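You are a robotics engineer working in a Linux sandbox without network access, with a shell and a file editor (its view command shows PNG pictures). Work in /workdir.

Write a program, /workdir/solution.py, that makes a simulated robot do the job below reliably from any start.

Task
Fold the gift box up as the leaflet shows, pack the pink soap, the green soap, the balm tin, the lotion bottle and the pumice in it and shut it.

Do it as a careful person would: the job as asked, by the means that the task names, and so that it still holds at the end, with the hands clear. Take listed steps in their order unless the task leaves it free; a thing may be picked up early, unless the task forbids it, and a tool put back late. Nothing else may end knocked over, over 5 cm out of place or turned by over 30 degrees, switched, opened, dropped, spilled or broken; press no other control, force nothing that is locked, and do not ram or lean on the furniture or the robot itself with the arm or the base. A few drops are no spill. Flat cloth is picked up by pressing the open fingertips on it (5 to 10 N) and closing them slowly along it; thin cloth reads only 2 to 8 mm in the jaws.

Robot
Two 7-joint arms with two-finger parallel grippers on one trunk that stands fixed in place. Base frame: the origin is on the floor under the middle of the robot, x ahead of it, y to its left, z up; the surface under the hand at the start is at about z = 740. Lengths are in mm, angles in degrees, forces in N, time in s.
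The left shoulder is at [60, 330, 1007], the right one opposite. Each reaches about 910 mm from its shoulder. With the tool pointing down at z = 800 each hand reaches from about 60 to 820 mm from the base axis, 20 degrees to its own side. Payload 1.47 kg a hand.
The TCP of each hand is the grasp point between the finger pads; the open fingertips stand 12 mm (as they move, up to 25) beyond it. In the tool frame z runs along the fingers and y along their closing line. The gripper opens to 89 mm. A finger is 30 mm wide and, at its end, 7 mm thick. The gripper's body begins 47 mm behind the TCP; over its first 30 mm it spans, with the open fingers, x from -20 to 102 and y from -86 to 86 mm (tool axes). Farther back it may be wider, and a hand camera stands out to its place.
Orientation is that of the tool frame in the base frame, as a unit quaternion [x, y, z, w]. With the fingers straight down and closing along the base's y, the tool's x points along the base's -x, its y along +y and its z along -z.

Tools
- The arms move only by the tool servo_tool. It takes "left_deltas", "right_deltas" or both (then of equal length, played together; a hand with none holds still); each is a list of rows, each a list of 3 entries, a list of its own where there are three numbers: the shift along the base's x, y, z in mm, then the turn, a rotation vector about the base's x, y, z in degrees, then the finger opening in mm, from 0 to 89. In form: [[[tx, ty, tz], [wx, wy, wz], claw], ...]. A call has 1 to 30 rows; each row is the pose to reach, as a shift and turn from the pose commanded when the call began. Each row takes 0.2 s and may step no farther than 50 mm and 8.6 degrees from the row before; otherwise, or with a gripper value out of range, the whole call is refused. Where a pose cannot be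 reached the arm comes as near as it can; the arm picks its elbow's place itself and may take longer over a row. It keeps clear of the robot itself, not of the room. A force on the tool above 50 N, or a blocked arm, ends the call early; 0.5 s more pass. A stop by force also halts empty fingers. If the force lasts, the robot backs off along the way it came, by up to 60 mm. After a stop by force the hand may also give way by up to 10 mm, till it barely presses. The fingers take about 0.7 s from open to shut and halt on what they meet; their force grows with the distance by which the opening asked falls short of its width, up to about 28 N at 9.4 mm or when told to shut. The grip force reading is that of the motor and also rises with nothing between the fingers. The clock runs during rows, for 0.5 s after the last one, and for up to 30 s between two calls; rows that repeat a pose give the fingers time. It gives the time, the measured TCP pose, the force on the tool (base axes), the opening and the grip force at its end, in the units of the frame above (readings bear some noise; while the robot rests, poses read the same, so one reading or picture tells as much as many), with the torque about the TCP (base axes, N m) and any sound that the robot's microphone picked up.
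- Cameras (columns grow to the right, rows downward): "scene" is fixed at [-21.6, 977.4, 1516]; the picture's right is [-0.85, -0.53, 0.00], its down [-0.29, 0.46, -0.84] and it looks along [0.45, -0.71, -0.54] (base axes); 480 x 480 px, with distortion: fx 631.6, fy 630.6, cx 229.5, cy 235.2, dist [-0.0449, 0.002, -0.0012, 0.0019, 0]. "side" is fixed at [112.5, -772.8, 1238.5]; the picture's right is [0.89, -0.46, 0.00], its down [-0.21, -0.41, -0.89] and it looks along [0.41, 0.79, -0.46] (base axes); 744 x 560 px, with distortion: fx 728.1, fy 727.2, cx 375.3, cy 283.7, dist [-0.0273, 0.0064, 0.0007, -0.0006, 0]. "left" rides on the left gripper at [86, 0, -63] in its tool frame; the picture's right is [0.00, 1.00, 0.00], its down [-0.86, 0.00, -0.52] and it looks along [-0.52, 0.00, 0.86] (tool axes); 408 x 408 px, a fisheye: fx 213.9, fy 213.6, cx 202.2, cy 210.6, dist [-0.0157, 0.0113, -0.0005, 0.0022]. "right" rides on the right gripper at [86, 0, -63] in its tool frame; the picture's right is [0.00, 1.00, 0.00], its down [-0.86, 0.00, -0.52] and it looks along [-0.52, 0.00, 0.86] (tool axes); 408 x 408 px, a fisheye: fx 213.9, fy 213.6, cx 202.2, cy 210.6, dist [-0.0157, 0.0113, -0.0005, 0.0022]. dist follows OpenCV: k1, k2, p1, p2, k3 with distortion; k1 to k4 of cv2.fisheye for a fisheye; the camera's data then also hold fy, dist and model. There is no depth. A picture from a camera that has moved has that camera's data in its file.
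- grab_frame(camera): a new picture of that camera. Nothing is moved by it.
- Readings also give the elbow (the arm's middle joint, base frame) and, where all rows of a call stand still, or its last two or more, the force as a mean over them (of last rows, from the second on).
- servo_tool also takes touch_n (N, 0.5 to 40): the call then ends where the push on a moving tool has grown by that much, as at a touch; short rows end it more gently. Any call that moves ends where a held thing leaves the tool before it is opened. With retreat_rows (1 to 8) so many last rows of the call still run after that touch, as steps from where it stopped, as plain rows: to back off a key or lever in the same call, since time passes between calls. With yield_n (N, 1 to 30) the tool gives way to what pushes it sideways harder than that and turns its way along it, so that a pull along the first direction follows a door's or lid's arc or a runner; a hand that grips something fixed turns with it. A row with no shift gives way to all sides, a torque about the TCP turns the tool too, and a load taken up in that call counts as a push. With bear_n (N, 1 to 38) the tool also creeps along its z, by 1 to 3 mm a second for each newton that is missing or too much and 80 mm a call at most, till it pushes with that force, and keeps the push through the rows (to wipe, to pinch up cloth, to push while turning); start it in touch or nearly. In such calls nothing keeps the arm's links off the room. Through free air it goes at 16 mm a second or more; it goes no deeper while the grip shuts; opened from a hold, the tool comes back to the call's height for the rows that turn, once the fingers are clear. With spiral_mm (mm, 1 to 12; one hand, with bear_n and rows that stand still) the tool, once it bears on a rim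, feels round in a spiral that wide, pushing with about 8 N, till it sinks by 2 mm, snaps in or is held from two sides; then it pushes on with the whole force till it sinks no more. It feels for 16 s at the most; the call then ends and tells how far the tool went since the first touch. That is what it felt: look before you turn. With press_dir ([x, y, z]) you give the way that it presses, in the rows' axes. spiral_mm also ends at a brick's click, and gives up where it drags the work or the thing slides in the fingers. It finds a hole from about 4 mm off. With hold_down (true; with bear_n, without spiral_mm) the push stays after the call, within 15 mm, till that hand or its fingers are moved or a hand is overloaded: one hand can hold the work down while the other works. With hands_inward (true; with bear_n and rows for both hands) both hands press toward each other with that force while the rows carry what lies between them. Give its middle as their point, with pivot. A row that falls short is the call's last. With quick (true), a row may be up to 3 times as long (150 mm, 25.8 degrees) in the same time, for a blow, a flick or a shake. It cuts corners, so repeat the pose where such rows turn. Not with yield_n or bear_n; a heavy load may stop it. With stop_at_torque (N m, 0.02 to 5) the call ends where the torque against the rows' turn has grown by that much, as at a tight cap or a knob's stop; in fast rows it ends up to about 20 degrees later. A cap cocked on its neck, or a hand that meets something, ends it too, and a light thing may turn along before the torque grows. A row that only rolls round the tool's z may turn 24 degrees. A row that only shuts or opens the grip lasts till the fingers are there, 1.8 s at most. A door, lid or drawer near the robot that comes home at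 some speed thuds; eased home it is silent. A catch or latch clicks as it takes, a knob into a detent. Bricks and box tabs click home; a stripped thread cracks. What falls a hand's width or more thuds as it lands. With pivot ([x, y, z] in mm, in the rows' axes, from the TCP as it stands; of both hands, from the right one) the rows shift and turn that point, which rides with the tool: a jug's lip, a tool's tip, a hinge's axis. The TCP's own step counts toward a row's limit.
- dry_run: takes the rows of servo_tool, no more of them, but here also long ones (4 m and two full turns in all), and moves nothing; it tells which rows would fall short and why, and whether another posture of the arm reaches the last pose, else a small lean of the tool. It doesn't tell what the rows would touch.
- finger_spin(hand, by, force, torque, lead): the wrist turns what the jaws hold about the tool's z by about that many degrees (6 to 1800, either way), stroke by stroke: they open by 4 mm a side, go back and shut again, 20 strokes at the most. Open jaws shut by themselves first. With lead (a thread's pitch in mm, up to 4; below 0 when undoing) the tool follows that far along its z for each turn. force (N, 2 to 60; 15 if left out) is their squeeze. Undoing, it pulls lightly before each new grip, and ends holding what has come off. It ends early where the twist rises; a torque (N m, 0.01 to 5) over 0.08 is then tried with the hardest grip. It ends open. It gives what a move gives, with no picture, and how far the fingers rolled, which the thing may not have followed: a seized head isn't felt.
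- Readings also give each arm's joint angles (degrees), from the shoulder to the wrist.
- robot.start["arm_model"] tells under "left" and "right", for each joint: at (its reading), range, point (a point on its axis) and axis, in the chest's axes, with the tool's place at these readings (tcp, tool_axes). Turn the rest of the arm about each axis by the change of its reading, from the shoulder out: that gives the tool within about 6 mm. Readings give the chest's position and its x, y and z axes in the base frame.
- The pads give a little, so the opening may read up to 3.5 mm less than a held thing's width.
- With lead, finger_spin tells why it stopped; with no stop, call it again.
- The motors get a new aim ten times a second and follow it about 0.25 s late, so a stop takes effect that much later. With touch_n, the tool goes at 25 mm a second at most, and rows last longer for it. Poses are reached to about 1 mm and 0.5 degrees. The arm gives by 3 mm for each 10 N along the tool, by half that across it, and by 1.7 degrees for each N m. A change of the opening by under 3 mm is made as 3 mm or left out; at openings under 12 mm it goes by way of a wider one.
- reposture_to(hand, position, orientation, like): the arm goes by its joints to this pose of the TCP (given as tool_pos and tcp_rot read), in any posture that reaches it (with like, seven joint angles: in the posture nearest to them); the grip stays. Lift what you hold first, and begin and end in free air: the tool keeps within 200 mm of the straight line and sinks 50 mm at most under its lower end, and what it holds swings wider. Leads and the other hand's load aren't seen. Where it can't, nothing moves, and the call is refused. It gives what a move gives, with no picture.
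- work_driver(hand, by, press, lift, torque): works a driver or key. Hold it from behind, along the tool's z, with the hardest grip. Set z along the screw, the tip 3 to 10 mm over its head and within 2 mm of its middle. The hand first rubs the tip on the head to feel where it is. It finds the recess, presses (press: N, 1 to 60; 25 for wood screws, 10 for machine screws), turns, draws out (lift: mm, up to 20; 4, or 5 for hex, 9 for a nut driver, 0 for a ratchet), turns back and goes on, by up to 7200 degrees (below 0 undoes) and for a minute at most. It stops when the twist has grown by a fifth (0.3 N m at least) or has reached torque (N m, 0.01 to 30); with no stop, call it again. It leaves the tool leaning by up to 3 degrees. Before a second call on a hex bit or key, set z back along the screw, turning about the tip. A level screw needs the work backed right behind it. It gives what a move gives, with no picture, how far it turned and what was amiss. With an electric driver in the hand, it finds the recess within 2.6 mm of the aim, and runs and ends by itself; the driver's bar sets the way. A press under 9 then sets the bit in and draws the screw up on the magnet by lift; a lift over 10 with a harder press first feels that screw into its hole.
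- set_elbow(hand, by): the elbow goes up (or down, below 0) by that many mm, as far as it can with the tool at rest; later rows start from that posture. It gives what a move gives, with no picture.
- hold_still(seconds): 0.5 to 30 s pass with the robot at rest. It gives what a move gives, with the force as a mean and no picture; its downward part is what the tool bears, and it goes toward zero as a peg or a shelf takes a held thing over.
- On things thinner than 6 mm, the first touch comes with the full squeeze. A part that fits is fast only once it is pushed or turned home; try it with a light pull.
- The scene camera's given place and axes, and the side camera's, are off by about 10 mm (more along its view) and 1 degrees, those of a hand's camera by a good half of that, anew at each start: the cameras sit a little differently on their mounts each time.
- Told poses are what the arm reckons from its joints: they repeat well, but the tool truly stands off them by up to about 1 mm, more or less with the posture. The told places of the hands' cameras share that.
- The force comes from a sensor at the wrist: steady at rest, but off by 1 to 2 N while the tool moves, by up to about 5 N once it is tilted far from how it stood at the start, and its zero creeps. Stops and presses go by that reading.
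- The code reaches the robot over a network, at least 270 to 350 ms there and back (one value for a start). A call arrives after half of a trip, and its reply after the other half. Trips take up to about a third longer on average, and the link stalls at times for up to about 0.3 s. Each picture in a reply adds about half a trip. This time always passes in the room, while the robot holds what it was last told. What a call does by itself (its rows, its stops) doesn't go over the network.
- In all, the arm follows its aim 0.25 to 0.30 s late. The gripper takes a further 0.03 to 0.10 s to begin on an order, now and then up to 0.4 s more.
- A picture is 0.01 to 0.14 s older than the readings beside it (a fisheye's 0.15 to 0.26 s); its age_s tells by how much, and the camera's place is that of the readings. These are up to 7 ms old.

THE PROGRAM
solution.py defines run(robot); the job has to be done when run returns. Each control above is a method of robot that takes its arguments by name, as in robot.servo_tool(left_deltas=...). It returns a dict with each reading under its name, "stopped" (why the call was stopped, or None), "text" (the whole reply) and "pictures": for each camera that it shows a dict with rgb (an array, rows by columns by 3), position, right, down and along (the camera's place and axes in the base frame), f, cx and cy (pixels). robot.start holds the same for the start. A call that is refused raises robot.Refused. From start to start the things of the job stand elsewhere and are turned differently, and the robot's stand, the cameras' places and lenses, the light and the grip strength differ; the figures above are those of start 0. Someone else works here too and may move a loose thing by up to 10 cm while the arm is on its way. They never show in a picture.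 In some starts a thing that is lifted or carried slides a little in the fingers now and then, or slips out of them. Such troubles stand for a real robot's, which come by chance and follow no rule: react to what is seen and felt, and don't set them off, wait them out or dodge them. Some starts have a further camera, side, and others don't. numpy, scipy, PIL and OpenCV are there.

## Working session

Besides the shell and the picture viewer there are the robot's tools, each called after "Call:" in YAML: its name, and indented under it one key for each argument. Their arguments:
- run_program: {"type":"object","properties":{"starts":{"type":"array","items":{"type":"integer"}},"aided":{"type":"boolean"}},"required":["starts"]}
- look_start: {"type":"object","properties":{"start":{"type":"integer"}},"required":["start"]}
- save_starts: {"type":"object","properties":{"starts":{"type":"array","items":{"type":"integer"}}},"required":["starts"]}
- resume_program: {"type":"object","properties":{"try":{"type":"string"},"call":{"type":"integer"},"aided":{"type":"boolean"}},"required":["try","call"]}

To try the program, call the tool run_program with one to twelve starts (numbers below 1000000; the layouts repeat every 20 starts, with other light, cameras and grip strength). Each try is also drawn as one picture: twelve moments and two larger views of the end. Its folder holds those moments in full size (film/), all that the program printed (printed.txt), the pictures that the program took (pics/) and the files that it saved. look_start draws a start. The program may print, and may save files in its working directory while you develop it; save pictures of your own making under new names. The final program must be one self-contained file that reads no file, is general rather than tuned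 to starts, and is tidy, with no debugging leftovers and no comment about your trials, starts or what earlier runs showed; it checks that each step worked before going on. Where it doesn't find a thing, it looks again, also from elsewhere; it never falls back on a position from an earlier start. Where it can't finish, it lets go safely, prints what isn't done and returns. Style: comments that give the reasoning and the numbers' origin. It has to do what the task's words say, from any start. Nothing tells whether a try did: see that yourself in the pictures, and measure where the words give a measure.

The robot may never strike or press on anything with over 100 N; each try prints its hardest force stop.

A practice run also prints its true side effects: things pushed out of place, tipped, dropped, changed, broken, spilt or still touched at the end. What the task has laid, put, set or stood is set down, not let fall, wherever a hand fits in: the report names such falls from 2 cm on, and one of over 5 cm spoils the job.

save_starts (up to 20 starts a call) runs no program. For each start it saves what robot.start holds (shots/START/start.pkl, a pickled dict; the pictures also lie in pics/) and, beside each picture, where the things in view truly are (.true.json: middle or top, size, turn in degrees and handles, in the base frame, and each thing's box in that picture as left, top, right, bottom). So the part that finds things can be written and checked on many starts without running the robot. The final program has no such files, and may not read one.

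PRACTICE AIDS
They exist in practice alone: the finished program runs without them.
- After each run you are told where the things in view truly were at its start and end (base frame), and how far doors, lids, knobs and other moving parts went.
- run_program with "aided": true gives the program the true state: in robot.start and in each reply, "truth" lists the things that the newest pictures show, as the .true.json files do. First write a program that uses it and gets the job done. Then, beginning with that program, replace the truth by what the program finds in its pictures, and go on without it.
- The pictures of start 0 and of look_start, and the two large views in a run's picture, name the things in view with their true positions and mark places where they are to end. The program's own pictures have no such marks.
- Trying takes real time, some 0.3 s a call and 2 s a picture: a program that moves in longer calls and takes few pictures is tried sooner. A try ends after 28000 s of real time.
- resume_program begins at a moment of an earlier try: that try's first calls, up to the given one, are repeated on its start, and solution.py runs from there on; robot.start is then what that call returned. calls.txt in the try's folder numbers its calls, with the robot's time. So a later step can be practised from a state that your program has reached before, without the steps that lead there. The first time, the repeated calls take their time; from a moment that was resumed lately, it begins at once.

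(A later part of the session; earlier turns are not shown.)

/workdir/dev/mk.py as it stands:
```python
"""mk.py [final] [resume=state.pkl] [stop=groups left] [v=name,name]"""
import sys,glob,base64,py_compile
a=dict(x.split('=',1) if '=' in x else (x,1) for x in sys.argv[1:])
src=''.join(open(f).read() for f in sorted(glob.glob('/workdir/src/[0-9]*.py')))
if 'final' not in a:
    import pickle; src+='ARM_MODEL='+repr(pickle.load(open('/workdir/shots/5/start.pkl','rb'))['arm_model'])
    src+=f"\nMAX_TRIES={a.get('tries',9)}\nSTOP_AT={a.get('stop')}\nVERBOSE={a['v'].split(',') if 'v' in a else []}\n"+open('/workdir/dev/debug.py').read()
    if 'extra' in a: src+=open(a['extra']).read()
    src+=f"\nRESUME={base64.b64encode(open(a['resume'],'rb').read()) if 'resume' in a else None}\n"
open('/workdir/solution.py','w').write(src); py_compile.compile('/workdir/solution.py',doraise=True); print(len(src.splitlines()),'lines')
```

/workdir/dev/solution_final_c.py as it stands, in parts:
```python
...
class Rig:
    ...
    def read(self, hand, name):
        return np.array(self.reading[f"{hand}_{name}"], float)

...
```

```bash
cd /workdir; ls; ls runs | tail -15; grep -n -i "did not go down" -B30 -A25 runs/087_start152/log.txt | cut -c1-220 | head -120
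```

```text
__pycache__
dev
m.png
m2.png
m_left.png
m_scene.png
m_side.png
pics
runs
shots
solution.py
src
start0
t_sum.py
086_start145
086_start146
086_start147
086_start148
086_start149
087_start150
087_start151
087_start152
087_start153
087_start154
087_start155
087_start156
087_start157
087_start158
087_start159
309-[405 854s]        r tip [328.3 156.  189.2] F [-0.2 -0.7 -0.9] w 88.7 e45  bw=42 lbe=95 rbe=94 lw=44 rw=52 fl=103
310-[406 854s]    found pink soap score 0.97 base 9.0 [599.9 -85.8] 33 [602. -85. 759.] -147.0 0
311-[407 858s]        r tip [258.5 160.4  53.9] F [ 0.2 -0.8 -0.9] w 61.5 e45  bw=42 lbe=95 rbe=94 lw=44 rw=52 fl=103
312-[408 859s]        r tip [258.6 160.4  53.9] F [ 0.2 -0.7 -0.9] w 61.5 e44  bw=42 lbe=95 rbe=94 lw=44 rw=52 fl=103
313-[410 862s]        r tip [258.1 161.2  11.3] F [ 0.2 -0.7 -0.9] w 61.5 e49 ['touch_n'] bw=42 lbe=95 rbe=94 lw=44 rw=52 fl=103
314-[411 864s]        r tip [258.4 161.2   9.2] F [ 0.2 -0.8 -0.7] w 38.4 e49  bw=42 lbe=95 rbe=94 lw=44 rw=52 fl=103
315-[411 864s]    grip 28 r tip [258.4 161.2   9.2] F [ 0.2 -0.8 -0.7] w 38.4 e49
316-[412 865s]        r tip [258.9 160.8  44.9] F [ 0.1 -0.7 -1.3] w 38.4 e46  bw=42 lbe=95 rbe=94 lw=44 rw=52 fl=103
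317-[414 873s]        r tip [-54.2 -19.9  71.5] F [ 0.  -0.9 -0.6] w 38.1 e104  bw=42 lbe=95 rbe=94 lw=44 rw=52 fl=103
318-[416 879s]        r tip [-53.7 -19.9  10. ] F [ 0.  -0.9 -0.1] w 38.1 e108 ['touch_n'] bw=42 lbe=95 rbe=94 lw=44 rw=52 fl=103
319-[417 880s]        r tip [-53.6 -19.9  10.5] F [ 0.1 -0.7 -0.7] w 43.9 e108  bw=42 lbe=95 rbe=94 lw=44 rw=52 fl=103
320-[417 880s]    grip 44 r tip [-53.6 -19.9  10.5] F [ 0.1 -0.7 -0.7] w 43.9 e108
321-[418 882s]        r tip [-53.9 -19.9  70.1] F [-0.  -0.7 -0.7] w 43.9 e102  bw=42 lbe=95 rbe=94 lw=44 rw=52 fl=103
322-[419 884s]        r tip [ 19.1  28.3 140. ] F [-0.1 -1.2 -0.7] w 88.7 e105  bw=42 lbe=95 rbe=94 lw=44 rw=52 fl=103
323-[420 885s]        r tip [ 20.2  30.1 139.9] F [-0.  -0.5 -0.6] w 88.7 e105  bw=42 lbe=95 rbe=94 lw=44 rw=52 fl=103
324-[421 885s]   see1 131/156 box [421.7 161.3] -86.1 err [-1.4 -1.2] -0.1 bw=40/42 fl=106/103 lbe=97/95 lw=44/44 rbe=96/94 rw=52/52
325-[421 885s]    inside {'pin': [-52.0, -22.0]} {'pin': ([-53.0, -22.0, 13.0], 90)}
326-[422 890s]        r tip [443.   55.6 188.4] F [ 0.  -0.9 -0.4] w 88.7 e8  bw=42 lbe=95 rbe=94 lw=44 rw=52 fl=103
327-[423 891s]        r tip [443.4  55.7 187.5] F [ 0.1 -0.8 -0.7] w 88.7 e7  bw=42 lbe=95 rbe=94 lw=44 rw=52 fl=103
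328-[424 891s]    found green soap score 0.97 base 9.0 [ 542.9 -217.1] 33 [ 544. -218.  759.] -147.0 0
329-[425 895s]        r tip [385.4  95.3  53.9] F [ 0.1 -0.6 -0.6] w 61.9 e62  bw=42 lbe=95 rbe=94 lw=44 rw=52 fl=103
330-[426 896s]        r tip [386.   95.5  53.9] F [ 0.1 -0.6 -0.6] w 61.9 e62  bw=42 lbe=95 rbe=94 lw=44 rw=52 fl=103
331-[428 899s]        r tip [385.6  94.6  12. ] F [ 0.2 -0.6 -0.5] w 61.9 e70 ['touch_n'] bw=42 lbe=95 rbe=94 lw=44 rw=52 fl=103
332-[429 900s]        r tip [385.7  95.   10.2] F [ 0.1 -0.4 -0.3] w 38.1 e70  bw=42 lbe=95 rbe=94 lw=44 rw=52 fl=103
333-[429 900s]    grip 28 r tip [385.7  95.   10.2] F [ 0.1 -0.4 -0.3] w 38.1 e70
334-[430 902s]        r tip [385.6  94.   45.3] F [ 0.1 -0.7 -1.1] w 38.1 e61  bw=42 lbe=95 rbe=94 lw=44 rw=52 fl=103
335-[432 910s]        r tip [  0.4 -18.6  73. ] F [ 0.3 -0.7 -1. ] w 38.1 e140  bw=42 lbe=95 rbe=94 lw=44 rw=52 fl=103
336-[433 914s]        r tip [  1.2 -18.4  20.5] F [-0.1 -0.7 -0.3] w 38.1 e144 ['touch_n'] bw=42 lbe=95 rbe=94 lw=44 rw=52 fl=103
337-[434 916s]        r tip [  0.8 -18.6  20.5] F [-0.1 -0.8 -0.5] w 38.1 e144 ['touch_n'] bw=42 lbe=95 rbe=94 lw=44 rw=52 fl=103
338-[436 925s]        r tip [385.4  93.7  33.4] F [ 0.5 -0.6 -0.8] w 38.1 e61  bw=42 lbe=95 rbe=94 lw=44 rw=52 fl=103
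339:trying again: the green soap did not go down into its place
340-[436 925s]   at upset l tip [-123.2   49.1  200.6] F [ 0.3  1.8 -0.6] w 0.0 e1 | r tip [385.4  93.7  33.4] F [ 0.5 -0.6 -0.8] w 38.1 e61
341-[437 926s]        r tip [385.5  94.3  26.4] F [ 0.6 -0.9  0. ] w 38.1 e63 ['touch_n'] bw=42 lbe=95 rbe=94 lw=44 rw=52 fl=103
342-[438 928s]        r tip [385.5  94.2  26.9] F [ 0.4 -1.  -0.3] w 43.9 e63  bw=42 lbe=95 rbe=94 lw=44 rw=52 fl=103
343-[438 928s]    grip 44 r tip [385.5  94.2  26.9] F [ 0.4 -1.  -0.3] w 43.9 e63
344-[439 929s]        r tip [385.7  94.1  70.1] F [ 0.5 -1.1 -0.6] w 43.9 e52  bw=42 lbe=95 rbe=94 lw=44 rw=52 fl=103
345-[441 935s]        r tip [ 21.4  31.1 140.2] F [ 0.4 -0.7 -0.4] w 88.7 e124  bw=42 lbe=95 rbe=94 lw=44 rw=52 fl=103
346-[442 936s]        r tip [ 20.5  30.2 139.8] F [ 0.6 -0.7 -0.2] w 88.7 e124  bw=42 lbe=95 rbe=94 lw=44 rw=52 fl=103
347-[443 936s]   see1 131/157 box [421.8 161.5] -86.1 err [-1.6 -1.1] -0.1 bw=40/42 fl=106/103 lbe=97/95 lw=44/44 rbe=96/94 rw=52/52
348-[443 936s]    inside {'pin': [-52.0, -22.0]} {'pin': ([-53.0, -22.0, 13.0], 90)}
349-[444 941s]        r tip [444.   54.6 187.6] F [ 0.5 -0.9 -0.4] w 88.7 e11  bw=42 lbe=95 rbe=94 lw=44 rw=52 fl=103
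350-[445 942s]        r tip [443.5  54.6 187.3] F [ 0.3 -0.8 -0.4] w 88.7 e11  bw=42 lbe=95 rbe=94 lw=44 rw=52 fl=103
351-[446 942s]    found green soap score 0.96 base 9.0 [ 542.3 -215.2] 33 [ 543. -216.  759.] -147.0 0
352-[447 945s]        r tip [383.4  93.9  54.1] F [ 0.6 -0.7 -0.3] w 61.9 e88  bw=42 lbe=95 rbe=94 lw=44 rw=52 fl=103
353-[448 946s]        r tip [383.5  93.8  54.3] F [ 0.6 -0.7 -0.4] w 61.9 e88  bw=42 lbe=95 rbe=94 lw=44 rw=52 fl=103
354-[450 950s]        r tip [384.8  94.8  11. ] F [ 0.7 -0.7 -0.4] w 61.9 e98 ['touch_n'] bw=42 lbe=95 rbe=94 lw=44 rw=52 fl=103
355-[451 951s]        r tip [384.8  94.8   8.9] F [ 0.5 -0.7  0. ] w 38.1 e98  bw=42 lbe=95 rbe=94 lw=44 rw=52 fl=103
356-[451 951s]    grip 28 r tip [384.8  94.8   8.9] F [ 0.5 -0.7  0. ] w 38.1 e98
357-[452 952s]        r tip [384.9  94.4  44.8] F [ 0.3 -0.7 -0.9] w 38.1 e89  bw=42 lbe=95 rbe=94 lw=44 rw=52 fl=103
358-[454 960s]        r tip [  1.6 -18.9  70.9] F [ 0.4 -1.  -1. ] w 38.1 e160  bw=42 lbe=95 rbe=94 lw=44 rw=52 fl=103
359-[456 966s]        r tip [  1.1 -19.3   3.5] F [ 0.3 -0.6  0. ] w 38.1 e167 ['touch_n'] bw=42 lbe=95 rbe=94 lw=44 rw=52 fl=103
360-[457 968s]        r tip [  1.9 -18.7   3.7] F [ 0.3 -0.7 -0.5] w 43.9 e167  bw=42 lbe=95 rbe=94 lw=44 rw=52 fl=103
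361-[457 968s]    grip 44 r tip [  1.9 -18.7   3.7] F [ 0.3 -0.7 -0.5] w 43.9 e167
362-[458 969s]        r tip [  1.7 -18.5  70.1] F [ 0.5 -0.5 -0.5] w 43.9 e159  bw=42 lbe=95 rbe=94 lw=44 rw=52 fl=103
363-[459 972s]        r tip [ 19.9  29.8 140. ] F [ 0.4 -0.7 -0.6] w 88.7 e159  bw=42 lbe=95 rbe=94 lw=44 rw=52 fl=103
364-[460 972s]        r tip [ 19.9  29.8 140. ] F [ 0.4 -0.7 -0.4] w 88.7 e159  bw=42 lbe=95 rbe=94 lw=44 rw=52 fl=103
```

```bash
cd /workdir; python3 dev/mk.py final; cp solution.py dev/solution_final_d.py; wc -l solution.py; awk 'length>120' solution.py | wc -l; python3 -c "import ast;ast.parse(open('solution.py').read())"; diff dev/solution_final_c.py solution.py
```

```text
1712 lines
1712 solution.py
0
1115,1116c1115,1116
<         ("pink soap", -54, -20, -90), ("green soap", 1, -19, -90), ("balm tin", -48, 37, -90),
<         ("lotion bottle", 26, 41, 180), ("pumice", 56, -16, -90))}
---
>         ("pink soap", -54, -20, -90), ("green soap", 1, -19, -90), ("balm tin", -51, 37, -90),
>         ("lotion bottle", 27, 41, 180), ("pumice", 56, -16, -90))}
1637c1637
<             room = min(10, arm.spare, 2 * (160 - abs(arm.roll)), arm.distance(card) + 12, *beside)
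---
>             room = min(10, arm.spare, 2 * (160 - abs(arm.roll)), arm.distance(card) + 12) + min([10, *beside])
```

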